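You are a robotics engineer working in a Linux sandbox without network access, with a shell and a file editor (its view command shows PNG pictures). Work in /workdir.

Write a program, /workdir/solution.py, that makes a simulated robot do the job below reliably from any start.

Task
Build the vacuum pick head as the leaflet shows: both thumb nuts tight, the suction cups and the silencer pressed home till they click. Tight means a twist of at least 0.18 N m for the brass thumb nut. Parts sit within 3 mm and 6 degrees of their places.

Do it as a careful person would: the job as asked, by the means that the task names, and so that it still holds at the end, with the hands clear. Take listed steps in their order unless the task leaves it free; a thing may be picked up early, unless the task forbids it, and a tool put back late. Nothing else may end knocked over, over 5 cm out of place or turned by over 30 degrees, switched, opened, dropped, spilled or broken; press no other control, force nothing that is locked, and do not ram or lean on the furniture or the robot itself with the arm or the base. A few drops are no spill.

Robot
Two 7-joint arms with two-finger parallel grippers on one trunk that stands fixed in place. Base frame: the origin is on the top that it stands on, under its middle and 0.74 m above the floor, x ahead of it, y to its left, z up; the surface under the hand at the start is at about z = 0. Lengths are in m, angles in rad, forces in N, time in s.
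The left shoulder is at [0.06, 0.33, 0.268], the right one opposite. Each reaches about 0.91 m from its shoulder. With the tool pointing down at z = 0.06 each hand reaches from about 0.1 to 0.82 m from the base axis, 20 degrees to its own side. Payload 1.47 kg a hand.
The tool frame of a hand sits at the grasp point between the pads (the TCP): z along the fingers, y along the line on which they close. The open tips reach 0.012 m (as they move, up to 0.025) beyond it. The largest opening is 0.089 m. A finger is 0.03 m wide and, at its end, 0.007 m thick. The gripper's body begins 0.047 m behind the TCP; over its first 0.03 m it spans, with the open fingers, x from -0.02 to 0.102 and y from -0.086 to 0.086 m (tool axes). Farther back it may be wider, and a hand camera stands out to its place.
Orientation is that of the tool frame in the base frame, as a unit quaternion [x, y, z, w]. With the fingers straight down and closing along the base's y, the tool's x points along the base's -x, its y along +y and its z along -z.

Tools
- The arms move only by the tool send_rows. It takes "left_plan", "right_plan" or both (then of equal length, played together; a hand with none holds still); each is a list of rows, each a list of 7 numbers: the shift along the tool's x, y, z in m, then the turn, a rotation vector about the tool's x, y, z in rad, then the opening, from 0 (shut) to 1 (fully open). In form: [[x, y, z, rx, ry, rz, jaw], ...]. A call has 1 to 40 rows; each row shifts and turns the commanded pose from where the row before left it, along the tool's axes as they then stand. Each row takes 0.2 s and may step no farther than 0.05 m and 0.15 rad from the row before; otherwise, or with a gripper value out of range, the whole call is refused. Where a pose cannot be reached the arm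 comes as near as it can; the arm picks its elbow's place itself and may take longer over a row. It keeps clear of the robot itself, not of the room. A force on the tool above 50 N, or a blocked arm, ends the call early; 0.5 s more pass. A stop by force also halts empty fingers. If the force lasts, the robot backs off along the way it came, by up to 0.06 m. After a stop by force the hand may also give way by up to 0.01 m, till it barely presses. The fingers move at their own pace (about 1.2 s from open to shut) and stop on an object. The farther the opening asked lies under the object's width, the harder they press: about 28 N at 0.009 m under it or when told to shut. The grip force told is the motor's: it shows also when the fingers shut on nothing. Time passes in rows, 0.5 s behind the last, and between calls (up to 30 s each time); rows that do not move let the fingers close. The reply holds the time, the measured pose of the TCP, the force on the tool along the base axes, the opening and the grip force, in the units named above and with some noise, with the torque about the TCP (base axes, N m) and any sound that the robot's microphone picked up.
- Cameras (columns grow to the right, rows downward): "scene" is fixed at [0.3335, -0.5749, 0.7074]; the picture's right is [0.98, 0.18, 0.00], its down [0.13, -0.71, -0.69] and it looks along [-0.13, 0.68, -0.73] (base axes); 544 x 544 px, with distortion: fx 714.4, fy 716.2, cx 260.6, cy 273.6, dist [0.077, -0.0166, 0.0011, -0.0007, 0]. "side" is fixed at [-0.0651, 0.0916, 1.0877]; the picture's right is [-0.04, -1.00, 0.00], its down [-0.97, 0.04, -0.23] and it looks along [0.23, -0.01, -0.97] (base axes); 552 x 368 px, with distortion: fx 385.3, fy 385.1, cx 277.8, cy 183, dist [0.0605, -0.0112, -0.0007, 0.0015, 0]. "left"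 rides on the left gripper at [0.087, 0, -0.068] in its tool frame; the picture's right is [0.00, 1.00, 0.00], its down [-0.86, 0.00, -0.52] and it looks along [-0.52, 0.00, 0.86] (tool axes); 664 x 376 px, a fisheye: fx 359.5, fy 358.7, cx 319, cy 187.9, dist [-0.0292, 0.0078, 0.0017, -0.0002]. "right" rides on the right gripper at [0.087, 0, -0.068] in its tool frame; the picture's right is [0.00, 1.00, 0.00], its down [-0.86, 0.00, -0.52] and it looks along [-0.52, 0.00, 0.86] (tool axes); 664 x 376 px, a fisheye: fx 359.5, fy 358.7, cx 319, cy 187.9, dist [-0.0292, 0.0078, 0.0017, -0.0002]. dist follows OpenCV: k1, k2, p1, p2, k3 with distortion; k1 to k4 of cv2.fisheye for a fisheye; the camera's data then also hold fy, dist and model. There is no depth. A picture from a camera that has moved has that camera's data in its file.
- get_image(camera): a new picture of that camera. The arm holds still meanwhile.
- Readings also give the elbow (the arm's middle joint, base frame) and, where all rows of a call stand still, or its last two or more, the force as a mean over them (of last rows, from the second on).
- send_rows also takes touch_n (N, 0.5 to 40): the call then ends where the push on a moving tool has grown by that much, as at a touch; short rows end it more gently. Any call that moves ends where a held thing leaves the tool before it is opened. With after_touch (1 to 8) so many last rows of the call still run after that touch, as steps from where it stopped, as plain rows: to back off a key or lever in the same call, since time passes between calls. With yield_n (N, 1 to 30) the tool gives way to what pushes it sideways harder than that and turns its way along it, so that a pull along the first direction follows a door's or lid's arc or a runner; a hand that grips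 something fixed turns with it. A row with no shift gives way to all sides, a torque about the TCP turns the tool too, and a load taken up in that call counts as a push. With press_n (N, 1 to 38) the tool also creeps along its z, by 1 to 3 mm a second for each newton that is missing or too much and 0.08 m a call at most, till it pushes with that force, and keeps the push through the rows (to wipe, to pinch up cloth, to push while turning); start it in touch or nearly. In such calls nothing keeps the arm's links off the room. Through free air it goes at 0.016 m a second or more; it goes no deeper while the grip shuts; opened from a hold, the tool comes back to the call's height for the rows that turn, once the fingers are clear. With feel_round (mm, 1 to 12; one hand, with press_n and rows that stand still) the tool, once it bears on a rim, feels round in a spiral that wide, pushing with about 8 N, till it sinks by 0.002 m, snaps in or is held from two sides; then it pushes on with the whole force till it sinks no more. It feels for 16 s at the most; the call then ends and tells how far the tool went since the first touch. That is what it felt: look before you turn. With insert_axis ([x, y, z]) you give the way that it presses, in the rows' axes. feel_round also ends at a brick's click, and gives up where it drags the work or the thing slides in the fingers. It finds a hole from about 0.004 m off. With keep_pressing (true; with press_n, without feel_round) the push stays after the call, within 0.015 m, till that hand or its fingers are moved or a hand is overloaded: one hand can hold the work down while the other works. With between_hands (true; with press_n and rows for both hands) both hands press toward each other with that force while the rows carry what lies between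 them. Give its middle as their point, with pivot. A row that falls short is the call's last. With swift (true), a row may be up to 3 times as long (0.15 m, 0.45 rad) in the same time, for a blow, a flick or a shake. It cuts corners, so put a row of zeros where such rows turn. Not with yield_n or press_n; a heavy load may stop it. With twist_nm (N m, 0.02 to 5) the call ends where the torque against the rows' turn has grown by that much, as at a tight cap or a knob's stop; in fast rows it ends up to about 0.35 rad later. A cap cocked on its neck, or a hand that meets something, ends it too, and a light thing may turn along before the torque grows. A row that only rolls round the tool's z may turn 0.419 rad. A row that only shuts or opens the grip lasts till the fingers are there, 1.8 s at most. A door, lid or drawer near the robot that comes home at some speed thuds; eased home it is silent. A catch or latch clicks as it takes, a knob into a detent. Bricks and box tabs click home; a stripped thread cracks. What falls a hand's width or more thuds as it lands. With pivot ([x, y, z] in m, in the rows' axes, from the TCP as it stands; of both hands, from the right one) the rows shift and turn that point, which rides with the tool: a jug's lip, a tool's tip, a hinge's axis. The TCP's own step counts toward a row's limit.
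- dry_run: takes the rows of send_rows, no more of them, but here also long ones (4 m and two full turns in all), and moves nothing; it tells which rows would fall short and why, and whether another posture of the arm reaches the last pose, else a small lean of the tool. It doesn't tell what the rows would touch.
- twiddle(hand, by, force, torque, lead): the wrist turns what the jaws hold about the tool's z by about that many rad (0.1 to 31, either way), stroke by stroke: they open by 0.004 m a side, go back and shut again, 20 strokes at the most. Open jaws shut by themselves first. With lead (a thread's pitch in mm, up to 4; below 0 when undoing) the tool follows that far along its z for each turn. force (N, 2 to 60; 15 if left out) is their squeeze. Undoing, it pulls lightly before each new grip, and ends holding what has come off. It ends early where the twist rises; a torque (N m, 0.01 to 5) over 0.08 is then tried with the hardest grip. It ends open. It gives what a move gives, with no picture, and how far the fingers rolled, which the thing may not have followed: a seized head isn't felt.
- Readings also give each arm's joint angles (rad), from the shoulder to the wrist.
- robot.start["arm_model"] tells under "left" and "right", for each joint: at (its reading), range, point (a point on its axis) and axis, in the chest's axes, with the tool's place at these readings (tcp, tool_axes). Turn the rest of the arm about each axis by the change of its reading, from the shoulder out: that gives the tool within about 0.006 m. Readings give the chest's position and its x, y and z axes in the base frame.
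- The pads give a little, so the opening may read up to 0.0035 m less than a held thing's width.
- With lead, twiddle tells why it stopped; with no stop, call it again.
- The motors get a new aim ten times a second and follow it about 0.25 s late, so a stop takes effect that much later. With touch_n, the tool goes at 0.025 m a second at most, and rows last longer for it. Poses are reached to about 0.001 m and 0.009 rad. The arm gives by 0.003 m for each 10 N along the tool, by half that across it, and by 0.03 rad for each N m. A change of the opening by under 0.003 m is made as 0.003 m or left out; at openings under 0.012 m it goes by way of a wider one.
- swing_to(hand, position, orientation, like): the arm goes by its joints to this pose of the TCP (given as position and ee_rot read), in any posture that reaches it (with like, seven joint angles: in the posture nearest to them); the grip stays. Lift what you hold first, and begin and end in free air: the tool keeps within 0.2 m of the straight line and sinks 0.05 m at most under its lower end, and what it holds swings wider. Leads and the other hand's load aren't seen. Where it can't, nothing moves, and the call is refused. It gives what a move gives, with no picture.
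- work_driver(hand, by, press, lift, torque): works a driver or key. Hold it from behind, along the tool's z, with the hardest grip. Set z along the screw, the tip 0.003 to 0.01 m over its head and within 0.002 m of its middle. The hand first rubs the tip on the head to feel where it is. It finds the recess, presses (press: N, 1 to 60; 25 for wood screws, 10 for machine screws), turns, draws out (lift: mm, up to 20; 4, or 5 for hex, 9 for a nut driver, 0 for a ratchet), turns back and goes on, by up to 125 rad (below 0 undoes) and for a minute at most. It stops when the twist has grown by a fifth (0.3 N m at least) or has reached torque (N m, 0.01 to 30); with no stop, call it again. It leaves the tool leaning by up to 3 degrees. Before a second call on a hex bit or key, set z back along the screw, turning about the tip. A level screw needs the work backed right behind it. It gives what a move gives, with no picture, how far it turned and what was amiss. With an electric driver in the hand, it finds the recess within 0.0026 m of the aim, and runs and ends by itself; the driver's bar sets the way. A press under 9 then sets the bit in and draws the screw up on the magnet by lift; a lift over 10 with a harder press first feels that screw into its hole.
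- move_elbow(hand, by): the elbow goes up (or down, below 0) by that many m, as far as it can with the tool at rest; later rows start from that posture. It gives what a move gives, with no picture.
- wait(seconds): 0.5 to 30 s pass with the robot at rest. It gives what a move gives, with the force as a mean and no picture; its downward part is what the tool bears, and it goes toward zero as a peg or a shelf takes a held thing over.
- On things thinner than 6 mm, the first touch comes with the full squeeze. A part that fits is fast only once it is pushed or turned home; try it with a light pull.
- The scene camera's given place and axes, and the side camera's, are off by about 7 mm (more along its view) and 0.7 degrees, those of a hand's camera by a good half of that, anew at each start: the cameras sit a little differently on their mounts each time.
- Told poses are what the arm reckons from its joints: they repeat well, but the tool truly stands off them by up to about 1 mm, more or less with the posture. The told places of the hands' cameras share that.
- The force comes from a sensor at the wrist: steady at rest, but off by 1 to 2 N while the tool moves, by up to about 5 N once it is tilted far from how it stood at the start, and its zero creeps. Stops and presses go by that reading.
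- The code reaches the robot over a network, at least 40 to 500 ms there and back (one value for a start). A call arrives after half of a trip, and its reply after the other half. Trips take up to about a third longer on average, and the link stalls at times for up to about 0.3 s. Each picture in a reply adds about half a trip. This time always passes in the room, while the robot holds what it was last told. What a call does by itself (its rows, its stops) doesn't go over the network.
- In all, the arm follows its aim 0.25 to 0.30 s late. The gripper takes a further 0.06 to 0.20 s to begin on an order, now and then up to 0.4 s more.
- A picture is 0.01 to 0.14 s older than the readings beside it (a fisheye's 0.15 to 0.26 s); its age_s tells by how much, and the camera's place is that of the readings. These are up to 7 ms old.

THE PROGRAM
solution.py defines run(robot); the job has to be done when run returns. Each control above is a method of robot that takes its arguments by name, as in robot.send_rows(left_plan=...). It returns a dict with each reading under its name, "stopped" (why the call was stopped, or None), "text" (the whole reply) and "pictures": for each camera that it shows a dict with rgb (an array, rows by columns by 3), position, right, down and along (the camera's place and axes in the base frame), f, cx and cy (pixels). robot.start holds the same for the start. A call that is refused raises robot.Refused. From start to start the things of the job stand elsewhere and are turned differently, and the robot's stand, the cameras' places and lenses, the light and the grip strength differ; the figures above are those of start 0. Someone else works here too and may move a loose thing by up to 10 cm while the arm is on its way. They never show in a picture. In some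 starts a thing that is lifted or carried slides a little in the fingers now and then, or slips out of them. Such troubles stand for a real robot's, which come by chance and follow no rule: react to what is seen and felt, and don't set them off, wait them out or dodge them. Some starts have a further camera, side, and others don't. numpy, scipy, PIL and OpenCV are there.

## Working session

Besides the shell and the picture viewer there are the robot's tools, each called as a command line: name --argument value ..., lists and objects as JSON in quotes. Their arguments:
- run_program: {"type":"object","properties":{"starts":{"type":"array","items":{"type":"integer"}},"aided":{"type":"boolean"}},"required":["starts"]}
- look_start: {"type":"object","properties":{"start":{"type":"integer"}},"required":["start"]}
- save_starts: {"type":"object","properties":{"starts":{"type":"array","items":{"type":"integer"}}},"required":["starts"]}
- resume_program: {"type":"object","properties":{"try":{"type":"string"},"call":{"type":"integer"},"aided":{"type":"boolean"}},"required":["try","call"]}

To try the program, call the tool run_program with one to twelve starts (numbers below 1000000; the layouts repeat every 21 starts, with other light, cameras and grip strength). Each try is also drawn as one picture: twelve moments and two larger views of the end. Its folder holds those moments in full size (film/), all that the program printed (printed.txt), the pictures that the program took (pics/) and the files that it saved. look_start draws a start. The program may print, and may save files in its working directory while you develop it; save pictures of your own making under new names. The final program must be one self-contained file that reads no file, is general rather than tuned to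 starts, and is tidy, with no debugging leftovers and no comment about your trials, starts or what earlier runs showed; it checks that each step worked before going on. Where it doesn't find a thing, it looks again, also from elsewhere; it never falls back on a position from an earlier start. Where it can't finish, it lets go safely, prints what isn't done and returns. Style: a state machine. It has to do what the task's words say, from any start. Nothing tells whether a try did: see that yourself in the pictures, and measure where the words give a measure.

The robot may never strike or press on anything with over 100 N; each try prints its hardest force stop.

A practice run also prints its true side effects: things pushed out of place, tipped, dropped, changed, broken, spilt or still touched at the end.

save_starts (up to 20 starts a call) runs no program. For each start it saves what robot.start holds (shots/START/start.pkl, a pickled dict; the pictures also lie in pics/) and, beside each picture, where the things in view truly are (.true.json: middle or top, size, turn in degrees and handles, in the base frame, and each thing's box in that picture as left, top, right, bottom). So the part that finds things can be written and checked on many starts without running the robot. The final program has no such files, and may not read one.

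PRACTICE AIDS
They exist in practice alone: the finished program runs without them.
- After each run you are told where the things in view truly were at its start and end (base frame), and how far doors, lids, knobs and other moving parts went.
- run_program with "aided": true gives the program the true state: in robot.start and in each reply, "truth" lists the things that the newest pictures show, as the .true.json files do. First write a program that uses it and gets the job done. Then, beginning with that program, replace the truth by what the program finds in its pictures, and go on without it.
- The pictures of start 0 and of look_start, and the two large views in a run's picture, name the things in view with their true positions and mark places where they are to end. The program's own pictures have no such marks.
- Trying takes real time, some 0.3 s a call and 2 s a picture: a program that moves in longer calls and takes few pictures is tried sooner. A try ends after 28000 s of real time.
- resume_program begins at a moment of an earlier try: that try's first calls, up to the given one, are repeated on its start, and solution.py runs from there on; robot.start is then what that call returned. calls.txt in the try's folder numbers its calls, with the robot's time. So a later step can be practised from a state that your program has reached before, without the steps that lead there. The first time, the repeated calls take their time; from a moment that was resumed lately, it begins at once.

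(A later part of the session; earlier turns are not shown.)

View /workdir/runs/023_start131/film.png

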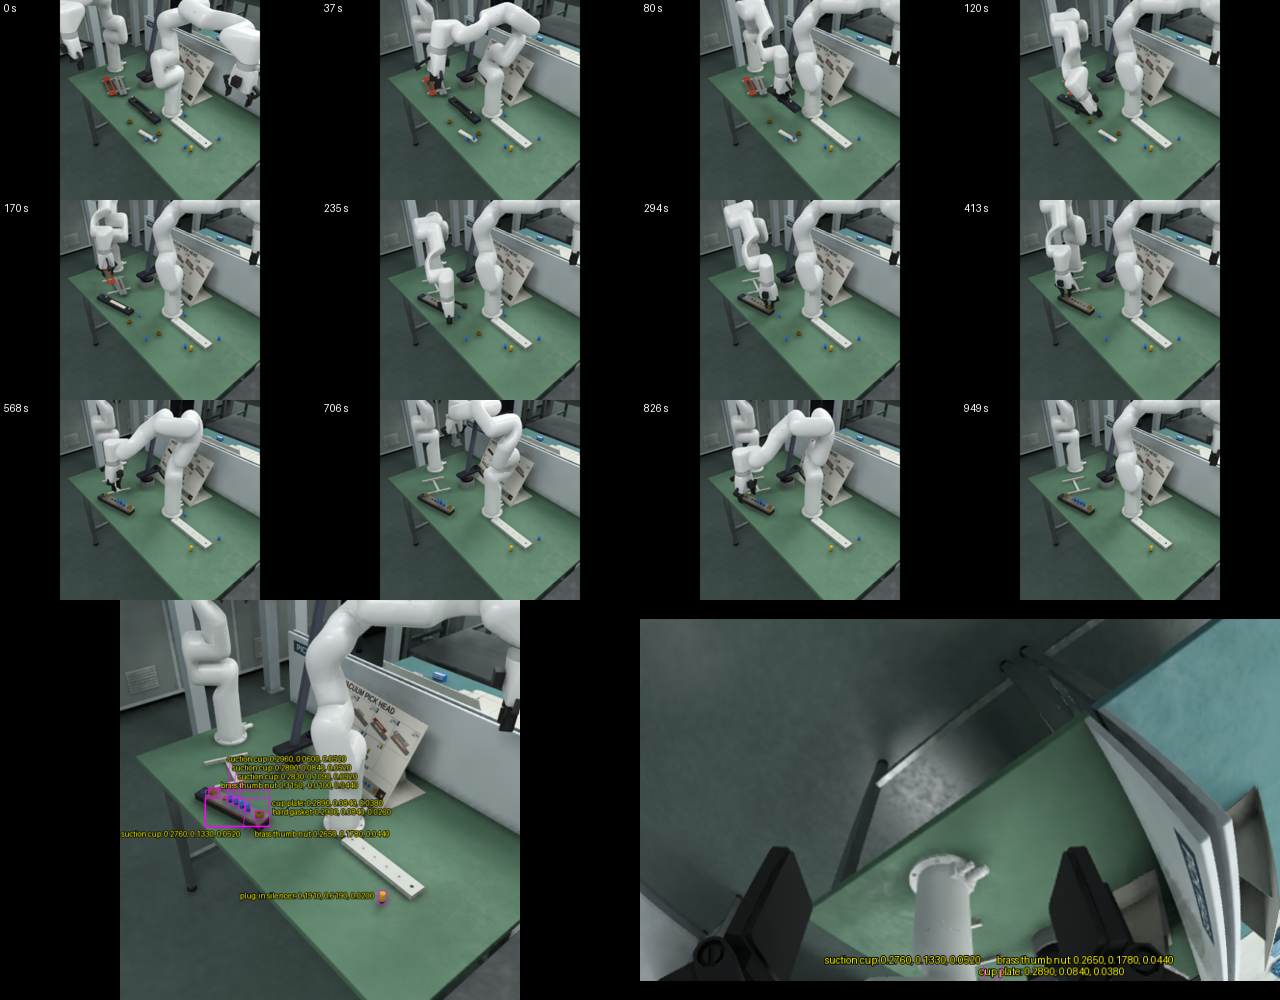

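```bash
cd /workdir; cat tmp/t49.py; export OMP_NUM_THREADS=1; python tmp/t49.py 11 12 16 18 23 2>&1 | cut -c1-260; cat dev/z_log.py | head -48
```

```text
# drops: kind, time since grasp, height
import sys,re,glob
for run in sys.argv[1:]:
  for d in sorted(glob.glob(f'/workdir/runs/{int(run):03d}_start*')):
    out=[];kind=None;tg=None;held=False;n=0;st=None
    for l in open(d+'/trace.txt'):
        w=l.split()
        try:t=float(w[0])
        except: continue
        if w[1]=='errand': kind=w[3][:4] if w[3]!='cup' else 'plate';zp=float(re.findall(r'\[([^\]]+)\]',l)[0].split()[2])
        if len(w)==2 and w[1].isupper():
            st=w[1]
            if st=='GRASP': held=False;tg=None
            if st in('RELEASE','SCREW','RECOVER') : held=False
        if w[1] in('send_rows','swing_to'):
            m=re.search(r'\] ([\d.]+) \[',l[l.index(']'):]);op=float(m.group(1));z=float(re.findall(r'\[([^\]]+)\]',l)[0].split()[2])
            if st=='GRASP' and tg is None and w[3]=='1' and 'touch' not in l and prev_touch:
                tg=t;held=op>.008;w0=op;n+=held
                if not held: out.append(f'({kind} miss)')
            elif held and op<w0-.005:
                out.append(f'{kind}:{st[:3]}/{w[1][:2]} dt{t-tg:.1f} z{z:.2f} zp{zp:.3f}');held=False
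            prev_touch='touch_n' in l
    print(d[-11:],n,'|',' ; '.join(out))
/011_start0 6 | 
011_start10 14 | 
011_start11 14 | 
011_start16 0 | 
/011_start8 6 | thum:GRA/se dt1.5 z0.11 zp0.030
/012_start0 0 | 
/012_start1 1 | 
012_start12 14 | 
012_start13 14 | 
012_start16 1 | 
/012_start2 13 | (filt miss)
/012_start3 10 | 
/012_start4 10 | filt:CAR/sw dt4.0 z0.13 zp0.030 ; (suct miss)
/012_start5 16 | suct:GRA/se dt1.6 z0.11 zp0.034
/012_start8 4 | gask:CAR/sw dt4.5 z0.13 zp0.035 ; gask:CAR/sw dt4.5 z0.13 zp0.023
016_start14 18 | (gask miss) ; (gask miss)
016_start15 15 | 
016_start17 29 | gask:CAR/sw dt6.5 z0.33 zp0.038 ; plate:SET/se dt8.4 z0.05 zp0.023 ; plate:SET/se dt8.2 z0.04 zp0.023 ; plate:SET/se dt7.7 z0.08 zp0.023
016_start18 13 | 
016_start19 37 | thum:GRA/se dt1.6 z0.11 zp0.030
016_start20 20 | gask:CAR/sw dt3.5 z0.20 zp0.035 ; gask:CAR/sw dt3.3 z0.28 zp0.023 ; thum:GRA/se dt1.4 z0.12 zp0.032
/016_start3 5 | plate:GRA/se dt1.6 z0.14 zp0.064
/016_start6 13 | mani:GRA/se dt1.8 z0.11 zp0.031
/016_start7 15 | gask:CAR/sw dt3.4 z0.13 zp0.035
/016_start9 6 | gask:CAR/sw dt4.4 z0.13 zp0.035 ; gask:GRA/se dt1.6 z0.11 zp0.023 ; gask:INS/se dt9.0 z0.08 zp0.023
18_start105 16 | 
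18_start106 14 | 
18_start107 13 | mani:GRA/se dt1.8 z0.11 zp0.031
18_start108 12 | (thum miss)
18_start109 15 | thum:CAR/sw dt3.9 z0.16 zp0.032
18_start113 14 | mani:CAR/sw dt4.3 z0.12 zp0.032
18_start114 14 | (thum miss)
18_start116 17 | thum:GRA/se dt1.5 z0.11 zp0.032
18_start118 13 | 
18_start121 15 | 
18_start122 19 | sile:INS/se dt7.1 z0.08 zp0.044 ; sile:SET/se dt6.7 z0.07 zp0.068 ; sile:CAR/sw dt4.3 z0.13 zp0.025 ; sile:GRA/se dt1.5 z0.13 zp0.041
18_start124 14 | 
23_start131 13 | thum:SET/se dt6.1 z0.05 zp0.031 ; suct:CAR/sw dt4.7 z0.16 zp0.034
23_start132 12 | 
23_start133 13 | 
23_start135 14 | (thum miss)
23_start136 12 | 
23_start138 14 | 
23_start140 13 | 
23_start141 14 | plate:GRA/se dt1.7 z0.11 zp0.022
23_start143 13 | 
23_start144 13 | 
23_start145 15 | thum:SET/se dt7.0 z0.04 zp0.030
23_start146 2 | 


# ---- development logging (not part of the final program)
import pickle, time, traceback, base64
RESUME=''
def run(robot):
    log=[]; last={}; tr=open('trace.txt','w',buffering=1); cpu=[time.process_time()]
    def say(*a): print(f"{last.get('clock',0):7.1f}",*a,file=tr)
    def f3(v): return '['+' '.join(f'{x:.4f}' for x in v)+']'
    class R:
        Refused=robot.Refused; start=robot.start
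        def __getattr__(s,n):
            def f(**k):
                r=getattr(robot,n)(**k)
                if 'left_position' in r: last.update({a:v for a,v in r.items() if a not in('pictures','truth','text')})
                h=k.get('hand') or k.get('camera') or ('left' if 'left_plan' in k else 'right')
                if n=='get_image':
                    p=dict(r['pictures'][h]); p['png']=cv2.imencode('.png',p.pop('rgb'))[1]
                    log.append(dict(cam=h,pic=p,read=dict(last),truth=r.get('truth'),before=snap())); say('  picture',len(log)-1)
                elif n=='dry_run':
                    if 'every row is in reach' not in r['text']: say('  dry_run',r['text'][:300].replace('\n',' '))
                elif n!='wait':
                    o={a:b for a,b in k.items() if a in('touch_n','press_n','feel_round','twist_nm')}
                    ex={a:b for a,b in r.items() if not a.startswith(('left','right','chest','stopped')) and a not in('text','truth','pictures','clock','head pan, tilt')}
                    say('  ',n,h[0],len(k.get(h+'_plan',[])),o or '',f3(r[h+'_position']),r[h+'_force'],r[h+'_wrist_torque'],r[h+'_opening'],np.round(r[h+'_joint angles'],1).tolist(),(r['stopped'] or '')[:110],ex or '')
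                    if n=='swing_to' and np.abs(np.array(r[h+'_joint angles'])-k['like']).max()>.2: say('  POSTURE OFF',np.round(k['like'],1))
                return r
            return f
    job=Job(R())
    def pack(t): return dict(kind=t.kind.name,frame=t.frame.copy(),seen_from=t.seen_from,fresh=t.fresh,fitted={SEATS.index(s):z.copy() for s,z in t.fitted.items()})
    def snap():
        w=job.world; e=job.errand
        if not w: return None
        return dict(things=[pack(t) for t in w.things],missing=[pack(t) for t in w.missing],edges=w.edges,held=pack(e.thing) if job.holding else None,hold=e.hold.copy() if job.holding else None,todo=len(job.todo),mounts={h:a.mount for h,a in job.arms.items()},tints={h:a.tint for h,a in job.arms.items()})
    look=job.look
    def look2():
        look(); log[-1]['after']=snap()
    job.look=look2
    for st in State:
        if st is State.END: continue
        def wrap_state(fn,name):
            def g():
                say(name); t=time.process_time()
                if name=='RELEASE' and job.errand.seat: say('  off',job.errand.seat.name,np.round(1e3*(inverse(job.errand.place)@job.arm.tool)[:3,3],1).tolist())
                try: nxt=fn()
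                except Exception as x:
                    say('TROUBLE',name,x); print(f"[{last.get('clock',0):.0f} p{len(log)-1}]",end=' ')
                    if not isinstance(x,(Trouble,robot.Refused)):
```

```bash
cd /workdir; cat dev/a_head.py | sed -n 1,229p; cat tmp/lib.py
```

```text
import copy
import enum
import functools
import heapq
import itertools
from dataclasses import dataclass, field, replace

import cv2
import numpy as np
from scipy import ndimage
from scipy.spatial import ConvexHull, cKDTree
from scipy.spatial.transform import Rotation

HANDS = ("left", "right")
SIDE = {"left": -1.0, "right": 1.0}
OTHER = {"left": "right", "right": "left"}
UP = np.array([0.0, 0.0, 1.0])
rad = np.radians


class Trouble(Exception):
    """A step did not work; the state machine looks again and tries anew."""


# ---------------------------------------------------------------- geometry

def unit(v):
    return v / np.maximum(np.linalg.norm(v, axis=-1, keepdims=True), 1e-12)


def dot(a, b):
    return np.sum(a * b, axis=-1)


def wrap(angle):
    return (angle + np.pi) % (2 * np.pi) - np.pi


def pose(shift=(0, 0, 0), turn=(0, 0, 0)):
    """4 x 4 pose (or a stack of them) from a shift and a rotation vector."""
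    shift, turn = np.broadcast_arrays(np.asarray(shift, float), np.asarray(turn, float))
    out = np.zeros(shift.shape[:-1] + (4, 4))
    turns = Rotation.from_rotvec(turn.reshape(-1, 3).copy()).as_matrix()
    out[..., :3, :3] = turns.reshape(shift.shape[:-1] + (3, 3))
    out[..., :3, 3] = shift
    out[..., 3, 3] = 1
    return out


def about(axis, angle):
    """Pose (or a stack) that turns about the x, y or z axis: 0, 1 or 2."""
    return pose(turn=np.asarray(angle, float)[..., None] * np.eye(3)[axis])


def inverse(frame):
    return np.linalg.inv(frame)


def carry(frame, points):
    """Points given in a frame (or a stack of frames), in its parent frame."""
    points = np.asarray(points, float)
    if points.ndim == 1:
        return frame[..., :3, :3] @ points + frame[..., :3, 3]
    return points @ np.swapaxes(frame[..., :3, :3], -1, -2) + frame[..., None, :3, 3]


def shifted(frame, by):
    out = np.array(frame)
    out[..., :3, 3] += by
    return out


def distance(one, other):
    return np.linalg.norm(one[:3, 3] - other[:3, 3])


def turn_of(frame):
    return Rotation.from_matrix(frame[..., :3, :3]).as_rotvec()


def yaw_of(frame):
    return np.arctan2(frame[..., 1, 0], frame[..., 0, 0])


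def lean_of(frame):
    """Angle between a tool's z and straight down."""
    return np.arccos(np.clip(-frame[..., 2, 2], -1, 1))


def flat(x, y, yaw=0.0, z=0.0):
    return pose((x, y, z), (0, 0, yaw))


POINTING_DOWN = about(0, np.pi)


def tool_at(point, yaw, lean=0.0):
    """Tool pose with its x toward yaw; a positive lean tips its z that way too."""
    return shifted(about(2, yaw) @ POINTING_DOWN @ about(1, lean), point)


# -------------------------------------------------------------------- arms
# The left arm mirrors the right one. Links are given for the folded right arm.

SHOULDER = np.array([0.06, -0.33, 0.268])
JOINT_POINTS = np.array([[0, 0, 0], [0, 0, 0], [0, 0, .293], [.0525, 0, .293],
                         [.13, 0, -.0495], [.13, 0, -.0495], [.206, 0, -.1465]])
JOINT_AXES = np.array([[0, 0, 1], [0, 1, 0], [0, 0, 1], [0, 1, 0],
                       [0, 0, -1], [0, 1, 0], [0, 0, -1]], float)
JOINT_ZERO = np.array([0, 0, 0, np.pi, 0, 0, 0])
FOLDED_TOOL = pose((.206, 0, -.2965)) @ POINTING_DOWN
WRIST_BACK, WRIST_OUT = 0.247, 0.076
UPPER_ARM, FOREARM = np.hypot(.0525, .293), np.hypot(.0775, .3425)
UPPER_BEND, FORE_BEND = np.arctan2(.0525, .293), np.arctan2(.0775, .3425)
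LINKS = [(0, (0, 0, -.25), (0, 0, -.1), .048), (1, (0, 0, -.1), (0, 0, 0), .048),
         (1, (0, 0, 0), (0, .07, 0), .048), (2, (0, .08, 0), (0, .08, .118), .046),
         (2, (0, .08, .118), (0, 0, .118), .046), (2, (0, 0, .118), (0, 0, .2), .044),
         (3, (0, 0, .2), (.0525, 0, .293), .044), (4, (.0525, -.07, .293), (.13, -.07, .213), .042),
         (4, (.13, -.07, .213), (.13, 0, .15), .042), (5, (.13, 0, .15), (.13, .05, -.0495), .042),
         (6, (.13, 0, -.0495), (.206, 0, -.0495), .042), (6, (.206, 0, -.0495), (.206, 0, -.14), .041)]


def beads(start, end, radius, gap=0.03):
    """A capsule as a row of spheres (x, y, z, radius)."""
    count = int(np.ceil(np.linalg.norm(np.subtract(end, start)) / gap)) + 1
    return np.c_[np.linspace(start, end, count), np.full(count, radius)]


LINK_BEADS = [np.vstack([beads(a, b, r) for n, a, b, r in LINKS if n == link]) for link in range(7)]
BEAD_LINK = np.concatenate([np.full(len(b), n) for n, b in enumerate(LINK_BEADS)])


def base_of(hand):
    return SHOULDER[:2] * [1, SIDE[hand]]


def mirrored(hand, tool):
    flip = np.array([1, SIDE[hand], 1, 1])
    return tool * flip * flip[:, None]


def link_frames(joints):
    """Poses of the right arm's links at these joint angles (one set or a stack)."""
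    joints = np.asarray(joints, float) - JOINT_ZERO
    frames = [np.broadcast_to(pose(SHOULDER), joints.shape[:-1] + (4, 4))]
    for n, point in enumerate(JOINT_POINTS):
        frames.append(frames[-1] @ pose(point, joints[..., n, None] * JOINT_AXES[n]) @ pose(-point))
    return frames


def arm_at(hand, joints):
    """The tool's pose, and spheres that cover the arm's links."""
    frames = link_frames(joints)
    spheres = np.concatenate([place_beads(f, b) for f, b in zip(frames, LINK_BEADS)], axis=-2)
    return mirrored(hand, frames[7] @ FOLDED_TOOL), spheres * [1, SIDE[hand], 1, 1]


def place_beads(frame, spheres):
    centres = carry(frame, spheres[:, :3])
    return np.concatenate([centres, np.broadcast_to(spheres[:, 3:], centres.shape[:-1] + (1,))], -1)


def posture(hand, tool):
    """Elbow-up joint angles for tool poses, and how far (rad) they stay from the joints' ends."""
    tool = mirrored(hand, tool)
    along = tool[..., :3, 2]
    head = tool[..., :3, 3] - WRIST_BACK * along - SHOULDER
    forearm = unit(head * [1, 1, 0]) - 0.5 * UP
    outward = np.zeros_like(head)
    for _ in range(14):
        aim = unit(forearm - dot(forearm, along)[..., None] * along)
        outward = unit(0.4 * outward + 0.6 * aim)
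        wrist = head - WRIST_OUT * outward
        heading = unit(wrist * [1, 1, 0])
        reach = np.linalg.norm(wrist, axis=-1)
        at_shoulder = np.arccos(np.clip(
            (UPPER_ARM ** 2 + reach ** 2 - FOREARM ** 2) / (2 * UPPER_ARM * reach), -1, 1))
        at_elbow = np.arccos(np.clip(
            (UPPER_ARM ** 2 + FOREARM ** 2 - reach ** 2) / (2 * UPPER_ARM * FOREARM), -1, 1))
        q2 = np.arccos(wrist[..., 2] / reach) - at_shoulder - UPPER_BEND
        q4 = np.pi - at_elbow + UPPER_BEND + FORE_BEND
        forearm = np.sin(q2 + q4)[..., None] * heading + np.cos(q2 + q4)[..., None] * UP
    across, hinge = np.cross(UP, heading), np.cross(outward, along)
    q1 = np.arctan2(heading[..., 1], heading[..., 0])
    q5 = np.arctan2(dot(np.cross(across, hinge), forearm), dot(across, hinge))
    q6 = np.arccos(np.clip(dot(forearm, along), -1, 1))
    q7 = np.arctan2(dot(np.cross(outward, tool[..., :3, 0]), along), dot(outward, tool[..., :3, 0]))
    room = np.min([2.6 - abs(q1), q2 + 1.9, 3.14 - q4, q4 - 0.75, 2.2 - abs(q5), q6 - 0.2,
                   3.0 - q6, 2.95 - abs(q7), 0.4 - 4 * np.linalg.norm(aim - outward, axis=-1)], axis=0)
    return np.stack([q1, q2, 0 * q1, q4, q5, q6, q7], -1), room


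def around_base(hand, radius, heading, height, lean=0.0):
    """Tool pose at a heading from the arm's base (positive: inward), the camera on its far side."""
    point = SHOULDER * [1, 1, 0] + [radius * np.cos(heading), radius * np.sin(heading), height]
    return mirrored(hand, tool_at(point, heading, lean))


# -------------------------------------------------------------------- hand

WIDEST, HALF_FINGER = 0.0888, 0.015
BODY_BEADS = np.vstack([
    beads((0, -.016, -.095), (0, .016, -.095), .038), beads((0, -.008, -.13), (0, .008, -.13), .04),
    beads((0, -.035, -.07), (0, .035, -.07), .02), beads((.035, 0, -.13), (.08, 0, -.08), .012, .015),
    [[.088, 0, -.07, .023], [-.044, 0, -.11, .023]]])
POST_BEADS = np.vstack([[[0, 0, .01, .047], [0, 0, .04, .045]],
                        beads((-.08, 0, .1), (.045, 0, .1), .024, .015),
                        beads((-.02, 0, .1), (-.15, 0, .7), .022, .025)])


def tip(opening):
    """How far the finger tips stand beyond the TCP."""
    return np.sqrt(0.055 ** 2 - (opening / 2 - 0.009) ** 2) - 0.0309


def finger_beads(opening):
    """Spheres that cover both fingers, in the tool's frame."""
    finger = [(x, .0035, -back, .0035) for x in np.linspace(-.0115, .0115, 5) for back in (.0035, .009, .015)]
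    finger += [(x, .006, -back, .006) for x in (-.009, 0, .009) for back in (.024, .033, .042)]
    finger += [(-.005, .013, -.05, .012), (.005, .013, -.05, .012), (0, .022, -.067, .02)]
    finger = np.array(finger) + [0, opening / 2, tip(opening), 0]
    return np.vstack([finger, finger * [1, -1, 1, 1]])


def base_beads(hand):
    """Spheres that cover the flange and the plugs at an arm's foot."""
    turns = np.linspace(0, 2 * np.pi, 24, endpoint=False)
    flange = np.c_[.053 * np.cos(turns), .053 * np.sin(turns), 0 * turns + .004, 0 * turns + .011]
    return np.vstack([flange, beads((-.05, 0, .03), (-.085, 0, .03), .025, .02)]) + [*base_of(hand), 0, 0]
import pickle,sys,time,glob,os
sys.path.insert(0,'/workdir/tmp');from mont import mont
exec(''.join(open(f).read() for f in sorted(glob.glob('/workdir/dev/[a-f]_*.py'))))
def tool_read(d,h): return pose(d[h+'_position'],Rotation.from_quat(d[h+'_ee_rot']).as_rotvec())
def rbeads(d,h):
    o=OTHER[h];T,b=arm_at(o,d[o+'_joint angles']);own=arm_at(h,d[h+'_joint angles'])[1][BEAD_LINK<3]
    return np.vstack([POST_BEADS,base_beads('left'),base_beads('right'),b,own,place_beads(T,BODY_BEADS)])
def view_of(l,mounts=None,cols=None):
    h=l['cam'];d=l['read'];v=View(l['pic'],tool_read(d,h),d[h+'_opening'],rbeads(d,h),MOUNT if mounts is None else mounts[h],cols[h] if cols else table_colour([l['pic']]));v.hand=h;v.raw=l['pic']['rgb'];return v
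def survey_log(s): return pickle.load(open(glob.glob(f'/workdir/runs/0[01][09]_start{s}/log.pkl')[0],'rb'))
def colours_of(L): return {h:table_colour([l['pic'] for l in L if l['cam']==h]) for h in HANDS if any(l['cam']==h for l in L)}
PAL={'table':(0,90,0),'blue':(255,80,0),'gold':(0,220,255),'red':(0,0,255),'pale':(255,255,255),'dark':(120,0,120)}
def classes(v):
    im=np.full(v.raw.shape,60,np.uint8)
    for c in PAL: im[v.masks[c]>0]=PAL[c]
    im[np.isfinite(v.cover)]//=2
    return im
def draw(v,members,im=None,K=1,col=(255,0,255)):
    if im is None: im=cv2.resize(v.raw[...,::-1],None,fx=K,fy=K,interpolation=cv2.INTER_CUBIC)
    for kind,F in members:
        p,n,c=v.outline(kind,F);ok=v.shows(p,Solids([]))
        for u in v.project(p[ok]) if ok.any() else []: cv2.circle(im,tuple(np.round((u+.5)*K-.5).astype(int)),K//2,col,-1)
    return im
NAMES={'vacuum manifold':MANIFOLD,'sintered filter':FILTER,'hard gasket':GASKET,'cup plate':PLATE,'brass thumb nut':NUT,'suction cup':CUP,'plug-in silencer':SILENCER,'peg board':BOARD,'plate rest':REST,'pick head leaflet':EASEL}
def truth_of(L):
    T={}
    for l in L:
        for t in l['truth'] or []:
            if t['name'] in NAMES: T[(t['name'],tuple(np.round(t['centre'][:2],2)))]=t
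    return list(T.values())
def compare(things,T,tol=.004):
    out=[];left=list(things);errs=[]
    for t in T:
        k=NAMES[t['name']];c=np.array(t['centre'])
        mid=lambda x:carry(x.frame,(0,0,t['size'][2]/2 if not k.round else k.top/2))
        cand=[x for x in left if x.kind is k and np.linalg.norm(mid(x)-c)<.03]
        if not cand: out.append(f"MISS {k.name}{c.tolist()}");continue
        x=min(cand,key=lambda x:np.linalg.norm(mid(x)-c));left.remove(x);e=mid(x)-c;errs.append((k,e))
        per=360 if k in(MANIFOLD,EASEL) else 180
        dy=0 if k.round else (np.degrees(yaw_of(x.frame))-t['yaw']+per/2)%per-per/2
        dt=np.degrees(np.arccos(np.clip(x.frame[2,2],-1,1)))-t['tilt']
        if np.linalg.norm(e)>tol or abs(dy)>2 or abs(dt)>5: out.append(f"{k.name} e{(e*1e3).round().astype(int).tolist()} y{dy:.0f} t{dt:.0f}/{t['tilt']}")
    out+=[f"EXTRA {x.kind.name}{x.middle.round(3).tolist()}" for x in left]
    return out,errs
KINDS={k.name:k for k in NAMES.values()}
def load(run,s):
    L=pickle.load(open(f'/workdir/runs/{run:03d}_start{s}/log.pkl','rb'))
    return L
def dec(l):
    if 'rgb' not in l['pic']: l['pic']['rgb']=cv2.imdecode(l['pic']['png'],1)
    return l
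def unpack(t): return Thing(KINDS[t['kind']],t['frame'].copy(),t['seen_from'],t['fresh'],{SEATS[i]:lifted(z,SEATS[i].x) if np.ndim(z)==0 else z for i,z in t['fitted'].items()})
def world_of(sn):
    w=World.__new__(World);w.things=[unpack(t) for t in sn['things']];w.missing=[unpack(t) for t in sn['missing']];w.edges=sn['edges'];w.lost_at={};return w
def first_snap(L): return next(l['before'] for l in L if l['before'])
def view_at(L,i):
    sn=L[i]['before'] or first_snap(L);return view_of(dec(L[i]),sn['mounts'],sn['tints'])
def shown(L,i,which='after',K=1,crop=None):
    v=view_at(L,i);sn=L[i].get(which) or L[i]['before'] or first_snap(L);w=world_of(sn)
    im=draw(v,[m for t in w.things if not t.fresh for m in t.placed()],K=K,col=(255,0,255))
    im=draw(v,[m for t in w.things if t.fresh for m in t.placed()],im,K=K,col=(255,255,0))
    if sn['held']: im=draw(v,unpack(sn['held']).placed(),im,K=K,col=(0,255,255))
    if crop: im=im[crop[1]*K:crop[3]*K,crop[0]*K:crop[2]*K]
    im=np.ascontiguousarray(im);cv2.putText(im,str(i),(3,14),0,.5,(255,255,255),1);return im
def sheet(ims,cols=2,out='/workdir/tmp/m.png'):
    h=max(i.shape[0] for i in ims);w=max(i.shape[1] for i in ims);rows=-(-len(ims)//cols)
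    o=np.zeros((rows*h,cols*w,3),np.uint8)
    for n,i in enumerate(ims): o[n//cols*h:n//cols*h+i.shape[0],n%cols*w:n%cols*w+i.shape[1]]=i
    cv2.imwrite(out,o)
def brief(t): return f"{t.kind.name[:8]}{(t.middle*1e3).round().astype(int).tolist()}{'*' if t.fresh else ''}"+(f"a{attitude(t)}" if attitude(t) else '')
class FA: pass
def planner_at(L,i,which='after'):
    l=L[i];w=world_of(l[which]);a=FA();a.hand=l['cam'];a.joints=np.array(l['read'][a.hand+'_joint angles']);a.tool=tool_read(l['read'],a.hand)
    p=Planner(w,a);return p,w,a
def parts_gap(space,q,opening,load=NO_LOAD):
    tools,links=arm_at(space.hand,q);out={}
    o=OTHER[space.hand];ob=arm_beads(o,posture(o,parked(o))[0])
    mine={'fing':place_beads(tools,finger_beads(opening)),'body':place_beads(tools,BODY_BEADS),**{f'L{n}':links[:,BEAD_LINK==n] for n in range(2,7)}}
    if len(load): mine['load']=place_beads(tools,load)
    theirs={'post':POST_BEADS[None],'other':ob[None],**{f'own{n}':links[:,BEAD_LINK==n] for n in range(0,4)}}
    for a,A in mine.items():
        for b,B in theirs.items():
            if a[0]=='L' and b[:3]=='own' and int(a[1])-int(b[3])<3: continue
            d=np.linalg.norm(A[:,:,None,:3]-B[:,None,:,:3],axis=-1)-A[:,:,None,3]-B[:,None,:,3]
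            d=d.min(axis=(1,2));out[a+'/'+b]=(round(1e3*d.min()),int(d.argmin()))
    return dict(sorted(out.items(),key=lambda x:x[1])[:4])
```

```bash
cd /workdir; sed -n 1,330p dev/c_sight.py
```

```text
# ------------------------------------------------------------------- sight

MOUNT = np.array([[0, -.8559, -.51716, .08657], [1, 0, 0, 0], [0, -.51716, .8559, -.0683], [0, 0, 0, 1]])
TABLE_GREEN = np.array([0.72, 1.0, 0.84])
CHANNELS = {"pale": (1, 0, 0), "dark": (0, -1, 0), "blue": (-.5, -.5, 1), "gold": (1, -.6, -.4)}
COMPASS = circle(0, 1.0, 0.0, 20)[:, :2]
COARSE = 4  # pixels for each cell of a coarse picture


def table_colour(pictures):
    """The table's colour in one camera: the greenest large part of its pictures."""
    pixels = np.vstack([picture["rgb"][::8, ::8].reshape(-1, 3) for picture in pictures]) + 1.0
    pixels = pixels[pixels[:, 1] > np.percentile(pixels[:, 1], 30)]
    greenness = np.log(pixels) @ [-1, 2, -1]
    return np.median(pixels[greenness > 0.8 * np.percentile(greenness, 85)], axis=0)


class View:
    """A hand camera's picture, balanced on the table's green, with what the robot itself hides."""

    def __init__(self, picture, tool, opening, robot_beads, mount, table):
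        self.focal = np.array([picture["f"], picture["fy"]])
        self.centre = np.array([picture["cx"], picture["cy"]])
        self.bend = np.r_[picture["dist"][3::-1], 1.0]
        self.size = np.array(picture["rgb"].shape[1::-1])
        self.tool, self.opening, self.robot_beads = tool, opening, robot_beads
        self.aim(mount)
        self.balance(cv2.GaussianBlur(picture["rgb"].astype(np.float32), (0, 0), 0.7), table)

    def aim(self, mount):
        self.frame = self.tool @ mount
        self.into, self.eye = inverse(self.frame), self.frame[:3, 3]
        cells = [np.arange((COARSE - 1) / 2, size, COARSE) for size in self.size]
        self.coarse_rays = self.rays(np.stack(np.meshgrid(*cells), -1))
        self.cover = np.full(self.size[::-1], np.inf, np.float32)
        fingers = place_beads(self.tool, finger_beads(self.opening))
        for spheres, in_front in ((self.robot_beads, False), (fingers, True)):
            far = np.linalg.norm(spheres[:, :3] - self.eye, axis=1)
            spots, ahead = self.project(spheres[:, :3]), carry(self.into, spheres[:, :3])[:, 2] / far
            for n in np.argsort(-far):
                if ahead[n] > 0.2:
                    radius = self.focal[0] * spheres[n, 3] / far[n] * (1.3 - 0.25 * ahead[n]) + 3
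                    cv2.circle(self.cover, spots[n].round().astype(int), int(radius),
                               0.0 if in_front else far[n] - 0.3 * spheres[n, 3], -1)

    def balance(self, rgb, table):
        """Scale the colours so that the table has its known green, and sort the pixels by colour."""
        coarse = (cv2.resize(rgb, self.coarse_rays.shape[1::-1], interpolation=cv2.INTER_AREA) + 1) / table
        alike = np.linalg.norm(np.log(coarse / coarse[..., 1:2]), axis=-1) < 0.08
        light = np.median(np.r_[coarse[alike, 1], np.ones(200)])
        self.rgb = rgb * np.float32(TABLE_GREEN / table / light)
        red, green, blue = np.moveaxis(cv2.GaussianBlur(self.rgb, (0, 0), 0.7) + np.float32(0.04), -1, 0)
        warm, cold = np.log(red / green / 0.73), np.log(blue / green / 0.845)
        plain = (warm > 0.13) & (warm < 0.65) & (np.abs(cold - 0.1) < 0.35)
        masks = {"table": (warm < 0.11) & (warm > -0.3) & (np.abs(cold) < 0.1) & (green > 0.3),
                 "blue": (cold - warm > 0.55) & (cold > 0.3),
                 "gold": (cold < -0.3) & (warm > 0.0) & (warm < 0.95),
                 "yellow": (cold < -0.92) & (green > 0.65),
                 "glare": (warm > 0.2) & (warm < 0.65) & (cold < 0.2) & (red > 1.2),
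                 "red": warm > 0.95,
                 "grey": plain,
                 "pale": plain & (red > 0.95),
                 "dark": plain & (green < 0.75)}
        self.masks = {colour: mask.astype(np.uint8) for colour, mask in masks.items()}

    def behind(self, colour):
        """The same view, but with the pixels of a colour taken to hide whatever is there."""
        view = copy.copy(self)
        view.cover = np.where(cv2.dilate(self.masks[colour], disc(2)), np.float32(0), self.cover)
        return view

    def project(self, points):
        seen = carry(self.into, points)
        aside = np.hypot(seen[..., 0], seen[..., 1]) + 1e-12
        angle = np.minimum(np.arctan2(aside, seen[..., 2]), 1.5)
        scale = angle * np.polyval(self.bend, angle ** 2) / aside
        return seen[..., :2] * scale[..., None] * self.focal + self.centre

    def rays(self, spots):
        plane = (spots - self.centre) / self.focal
        angle = bent = np.linalg.norm(plane, axis=-1, keepdims=True)
        for _ in range(4):
            angle = bent / np.polyval(self.bend, angle ** 2)
        return np.concatenate([unit(plane) * np.sin(angle), np.cos(angle)], -1) @ self.frame[:3, :3].T

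    def on_level(self, rays, z):
        return self.eye + rays * (self.eye[2] - z) / np.maximum(-rays[..., 2:], 0.05)

    @staticmethod
    def sample(image, spots, how=cv2.INTER_NEAREST):
        return cv2.remap(image, spots.astype(np.float32), None, how)

    def shows(self, points, solids):
        """Which points lie in the picture, hidden neither by the robot nor by these bodies."""
        spots, far = self.project(points), np.linalg.norm(points - self.eye, axis=-1)
        inside = np.all((spots > 4) & (spots < self.size - 5), axis=-1)
        return (inside & (self.sample(self.cover, spots[None])[0] > far)
                & (solids.depth(self.eye, unit(points - self.eye)) > far - 0.002))

    def outline(self, kind, frame):
        """Points on a kind's edges as they would show here, with outward directions and channels."""
        out, eye = [], carry(inverse(frame), self.eye)
        for rim in kind.rims:
            if rim.side * unit(eye - rim.points[0])[2] < 0.3 * abs(rim.side):
                continue
            shown = dot(eye - rim.points, rim.outward) > 0
            points = rim.points - np.outer(shown, rim.sink * UP)
            spots, ahead, beside = self.project(carry(frame, np.stack(
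                [points, points + 1e-4 * rim.along, points + 1e-4 * rim.outward])))
            normals = unit(ahead - spots)[:, ::-1] * [1, -1]
            out.append((points, normals * np.sign(dot(normals, beside - spots))[:, None], rim.colour))
        for colour, cloud in kind.knobs:
            out.append((cloud[np.argmax(self.project(carry(frame, cloud)) @ COMPASS.T, 0)], COMPASS, colour))
        return (carry(frame, np.vstack([points for points, _, _ in out])),
                np.vstack([normals for _, normals, _ in out]),
                np.vstack([np.tile(CHANNELS[colour], (len(points), 1)) for points, _, colour in out]))

    def edges(self, spots, normals, channels, reach):
        """How far along each normal its channel falls most steeply, in pixels; nan where it doesn't."""
        steps = np.arange(-reach - 1.5, reach + 1.6, 0.5)
        lines, aside = spots[:, None] + steps[:, None] * normals[:, None], normals[:, None, ::-1] * [1, -1]
        colours = sum(self.sample(self.rgb, lines + side * aside, cv2.INTER_LINEAR) for side in (-1, 0, 1))
        profile = dot(colours, channels[:, None]) / 3
        fall = profile[:, :-4] - profile[:, 4:]
        before, here, after, steps = fall[:, :-2], fall[:, 1:-1], fall[:, 2:], steps[3:-3]
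        worth = (here >= before) * (here > after) * (here > 0.06) * here * np.exp(-(steps / reach) ** 2)
        best = np.arange(len(spots)), np.argmax(worth, axis=1)
        nudge = 0.25 * (before - after)[best] / np.minimum((before - 2 * here + after)[best], -1e-6)
        return np.where(worth[best] > 0, steps[best[1]] + nudge, np.nan)

    def stencil(self, cloud, origin=(0, 0), size=None):
        """The outline of a cloud of points, filled, in the picture or in a window of it."""
        image = np.zeros(self.size[::-1] if size is None else size, np.uint8)
        corners = np.round(8 * (self.project(cloud) - origin)).astype(np.int32)
        return cv2.fillConvexPoly(image, cv2.convexHull(corners), 1, shift=3)


@dataclass
class Fit:
    frame: np.ndarray
    quality: float  # share of the edge points in view that lie on an edge of the picture
    shown: float    # share of the edge points that are in view
    count: float    # and their number


def fit(sights, frame, slack, reaches, others, hinge=None, close=1.2):
    """Move a frame till the members' edges in each (view, members) lie on those of the picture.

    It moves along and about the axes of hinge, about as far as slack says for each of the six.
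    The shares count for the worse of the hinge's x and y, so that a bar's ends weigh as its sides do.
    """
    hinge = frame if hinge is None else hinge
    slack, moved, start = np.asarray(slack, float), np.zeros(6), inverse(hinge) @ frame
    for reach in reaches:
        matches = []
        for view, members in sights:
            for n, (kind, place) in enumerate(members):
                points, normals, channels = view.outline(kind, frame @ place)
                shown = view.shows(points, others + Solids([(k, frame @ p) for k, p in members[n + 1:]]))
                spots = view.project(points)
                goals = dot(spots, normals) + view.edges(spots, normals, channels, reach)
                matches.append((view, carry(start @ inverse(frame), points), normals, goals, shown))
        shown = np.concatenate([match[-1] for match in matches])
        if shown.sum() < 5:
            return Fit(frame, 0.0, 0.0, 0.0)
        for _ in range(3):
            slopes, misses = [], []
            for view, local, normals, goals, _ in matches:
                points = carry(pose(moved[:3], moved[3:]), local)
                reached = dot(view.project(carry(hinge, points + 1e-5 * np.eye(4, 3)[:, None])), normals)
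                pull = (reached[:3] - reached[3]).T / 1e-5
                slopes.append(np.c_[pull, np.cross(points - moved[:3], pull)])
                misses.append(goals - reached[3])
            slopes, misses = np.vstack(slopes), np.nan_to_num(np.concatenate(misses), nan=1e3)
            trust = shown / (1 + (misses / (0.3 * reach)) ** 2) ** 2 / max(0.5 * reach, 1.0) ** 2
            weighted = (slopes * slack).T * trust
            moved += slack * np.linalg.solve(weighted @ (slopes * slack) + np.eye(6),
                                             weighted @ misses - moved / np.maximum(slack, 1e-9))
        frame = hinge @ pose(moved[:3], moved[3:]) @ start
    bearing = unit(slopes[:, :2]) ** 2
    return Fit(frame, np.min((shown & (np.abs(misses) < close)) @ bearing / (shown @ bearing + 0.3)),
               np.min(shown @ bearing / bearing.sum(axis=0)) * len(sights), np.min(shown @ bearing))


def fit_held(view, thing):
    """Fit a part between the pads, which leave it free to slide down and to pitch."""
    sideways = 0.0 if thing.kind.round else 1.0
    slack = (.0015, .0005 * sideways, .004, 0, .04, .005 * sideways)
    hinge = shifted(about(2, np.arctan2(-view.tool[0, 1], view.tool[1, 1])), view.tool[:3, 3])

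    def best_from(shifts, pitches):
        starts = [hinge @ pose((shift, 0, -drop), (0, pitch, 0)) @ inverse(hinge) @ thing.frame
                  for shift in shifts for drop in (0, 0.004) for pitch in pitches]
        return max((fit([(view, thing.features())], start, slack, (10, 6, 3, 2), Solids([]), hinge, close=1.8)
                    for start in starts), key=worth)

    def worth(found):
        return found.quality - 15 * min(distance(found.frame, thing.frame), 0.006)

    found = best_from(BARBS if thing.kind is PLATE else [0], [0])
    if found.quality > 0.75 or thing.kind.round:
        return found
    return max(found, best_from([0], rad([4, -4, 8, -8, 14, -14])), key=worth)


def finger_edges(opening):
    """The edges of the dark fingers that their hand's camera sees against the table."""
    y, z = opening / 2 - 0.0001, tip(opening)
    lines = [((.0157, y + .003, z - .0011), (.0157, y + .0055, z - .0011), 4, UP),
             ((.0157, y + .007, z - .003), (.0157, y + .007, z - .015), 6, (0, 1, 0))]
    if opening > 0.045:
        lines += [((-.011, y, z - .00015), (.009, y, z - .00015), 6, (0, -1, 0)),
                  ((-.01445, y, z - .005), (-.01445, y, z - .025), 6, (0, -1, 0))]
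    rims = [Rim("dark", np.linspace(a, b, count) * flip, unit(np.subtract(b, a)) * flip, flip * outward)
            for a, b, count, outward in lines for flip in np.array([[1, 1, 1], [1, -1, 1]])]
    return Kind("fingers", "dark", [], rims)


def calibrate(views):
    """Where a camera truly sits on its hand, from views of the fingers at several openings."""
    sights = []
    for view in views:
        view = copy.copy(view)
        view.tool = np.eye(4)
        view.aim(MOUNT)
        view.cover[:] = np.inf
        sights.append((view, [(finger_edges(view.opening), np.eye(4))]))
    starts = [pose(shift) for shift in itertools.product((-.004, 0, .004), repeat=3)]
    rough = max((fit(sights, start, [.005] * 3 + [0] * 3, (12, 6, 3), Solids([]), MOUNT) for start in starts),
                key=lambda found: found.quality)
    found = fit(sights, rough.frame, [.005] * 3 + [.01] * 3, (4, 2, 2), Solids([]), MOUNT)
    if found.quality < 0.5:
        raise Trouble("the fingers do not show where they should")
    return inverse(found.frame) @ MOUNT


# ------------------------------------------------------- finding flat things

CELL = 0.004
GRID = np.stack(np.meshgrid(np.arange(-0.36, 0.68, CELL), np.arange(-1.0, 1.0, CELL), indexing="ij"), -1)


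def from_above(views, z, solids, colours):
    """For each cell of the grid at a height: the share of the views in which it has each colour."""
    shares, total = np.zeros((len(colours),) + GRID.shape[:2], np.float32), np.zeros(GRID.shape[:2])
    for view in views:
        span = 1.5 * view.eye[2]
        window = tuple(slice(*np.clip((np.array([-span, span]) + at - first) / CELL, 0, 999).astype(int))
                       for at, first in zip(view.eye, GRID[0, 0]))
        points = np.dstack([GRID[window], np.full(total[window].shape, z)])
        spots, far = view.project(points), np.linalg.norm(points - view.eye, axis=-1)
        free = np.isinf(solids.depth(view.eye, view.coarse_rays)).astype(np.uint8)
        weight = view.sample(free, spots / COARSE - 0.4) * (view.sample(view.cover, spots) > far) / far ** 4
        total[window] += weight
        for share, colour in zip(shares, colours):
            share[window] += weight * view.sample(view.masks[colour], spots)
    return dict(zip(colours, shares / np.float32(total + 1e-9))), total > 0


def likely_places(thing, views, solids):
    """The frames at which a thing's coloured rectangles agree best with the views."""
    members = [(kind, place) for kind, place in thing.members() if kind.face]
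    face = [(colour, x + place[0, 3], y, half_x, half_y) for kind, place in members
            for colour, x, y, half_x, half_y in kind.face if kind is thing.kind or colour not in (None, "table")]
    colours = sorted({colour for colour, *_ in face if colour})
    level = 0.007 if thing.kind in (GASKET, PLATE) else 0.0
    shares, seen = from_above(views, level + max(kind.top + place[2, 3] for kind, place in members), solids, colours)
    if not seen.any():
        return []
    window = ndimage.find_objects(seen.astype(int))[0]
    layers = {colour: (share - shares[thing.kind.colour if colour == "table" else "table"])[window]
              for colour, share in shares.items()}
    for colour in {"blue", "gold"} & set(colours):
        layers[colour] = np.minimum(2 * cv2.dilate(shares[colour][window], np.ones((3, 3))), 1)
    span = int(max(np.hypot(abs(x) + half_x, abs(y) + half_y) for _, x, y, half_x, half_y in face) / CELL) + 1
    cells = np.dstack(np.mgrid[-span:span + 1, -span:span + 1]) * CELL
    yaws = rad(np.arange(0, 360 if thing.kind in (MANIFOLD, EASEL) else 180, 5))
    scores = []
    for yaw in yaws:
        local, paint = cells @ about(2, yaw)[:2, :2], np.full(cells.shape[:2], -1)
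        for colour, x, y, half_x, half_y in face:
            inside = np.all(np.abs(local - [x, y]) <= [half_x, half_y], axis=-1)
            paint[inside] = colours.index(colour) if colour else -1
        kernels = [(colour, np.float32(paint == n)) for n, colour in enumerate(colours) if n in paint]
        scores.append(sum(cv2.filter2D(layers[colour], -1, kernel / kernel.sum(), borderType=cv2.BORDER_CONSTANT)
                          for colour, kernel in kernels) / len(kernels))
    best, turn = np.max(scores, axis=0), np.argmax(scores, axis=0)
    out = []
    while len(out) < (14 if thing.kind is EASEL else 4) and best.max() > 0.25:
        cell = np.unravel_index(np.argmax(best), best.shape)
        out.append(flat(*GRID[window][cell], yaws[turn[cell]], level))
        best[np.linalg.norm(GRID[window] - GRID[window][cell], axis=-1) < 0.03] = -1
    return out


def fit_flat(thing, frame, views, others, reaches):
    """Fit a flat thing; one that may lie aslant is laid level if it nearly is."""
    sights, close = [(view, thing.features()) for view in views], 1.7 if len(views) == 1 else 2.2
    if thing.kind in (GASKET, PLATE) or (thing.kind is FILTER and frame[2, 3] > 0.004):
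        found = fit(sights, frame, (.01, .01, .008, .25, .06, .06), reaches, others, close=close)
        level = min((0.0, REST.top), key=lambda z: abs(z - found.frame[2, 3]))
        if abs(found.frame[2, 3] - level) > 0.003 or found.frame[2, 2] < np.cos(0.05):
            return found
        frame, reaches = flat(*found.frame[:2, 3], yaw_of(found.frame), level), reaches[-2:]
    elif frame[2, 2] > np.cos(0.05):
        frame = flat(*frame[:2, 3], yaw_of(frame), frame[2, 3] * (frame[2, 3] > 0.004))
    return fit(sights, frame, (.01, .01, .0005, .002, .002, .06), reaches, others, close=close)


# ------------------------------------------------------- finding round parts

ROUND_KINDS = {"gold": (NUT, SILENCER), "blue": (CUP,)}
ATTITUDES = [(0, 0.0)] + [(1, yaw) for yaw in rad(np.arange(0, 180, 20))]


def knob_stencil(view, members, colour):
    out = np.zeros(view.size[::-1], np.uint8)
    for kind, frame in members:
        for cloud in (cloud for knob_colour, cloud in kind.knobs if knob_colour == colour):
            out |= view.stencil(carry(frame, cloud))
    return out


def disc(radius):
    return cv2.getStructuringElement(cv2.MORPH_ELLIPSE, (2 * radius + 1,) * 2)


def filled(mask, filling):
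```

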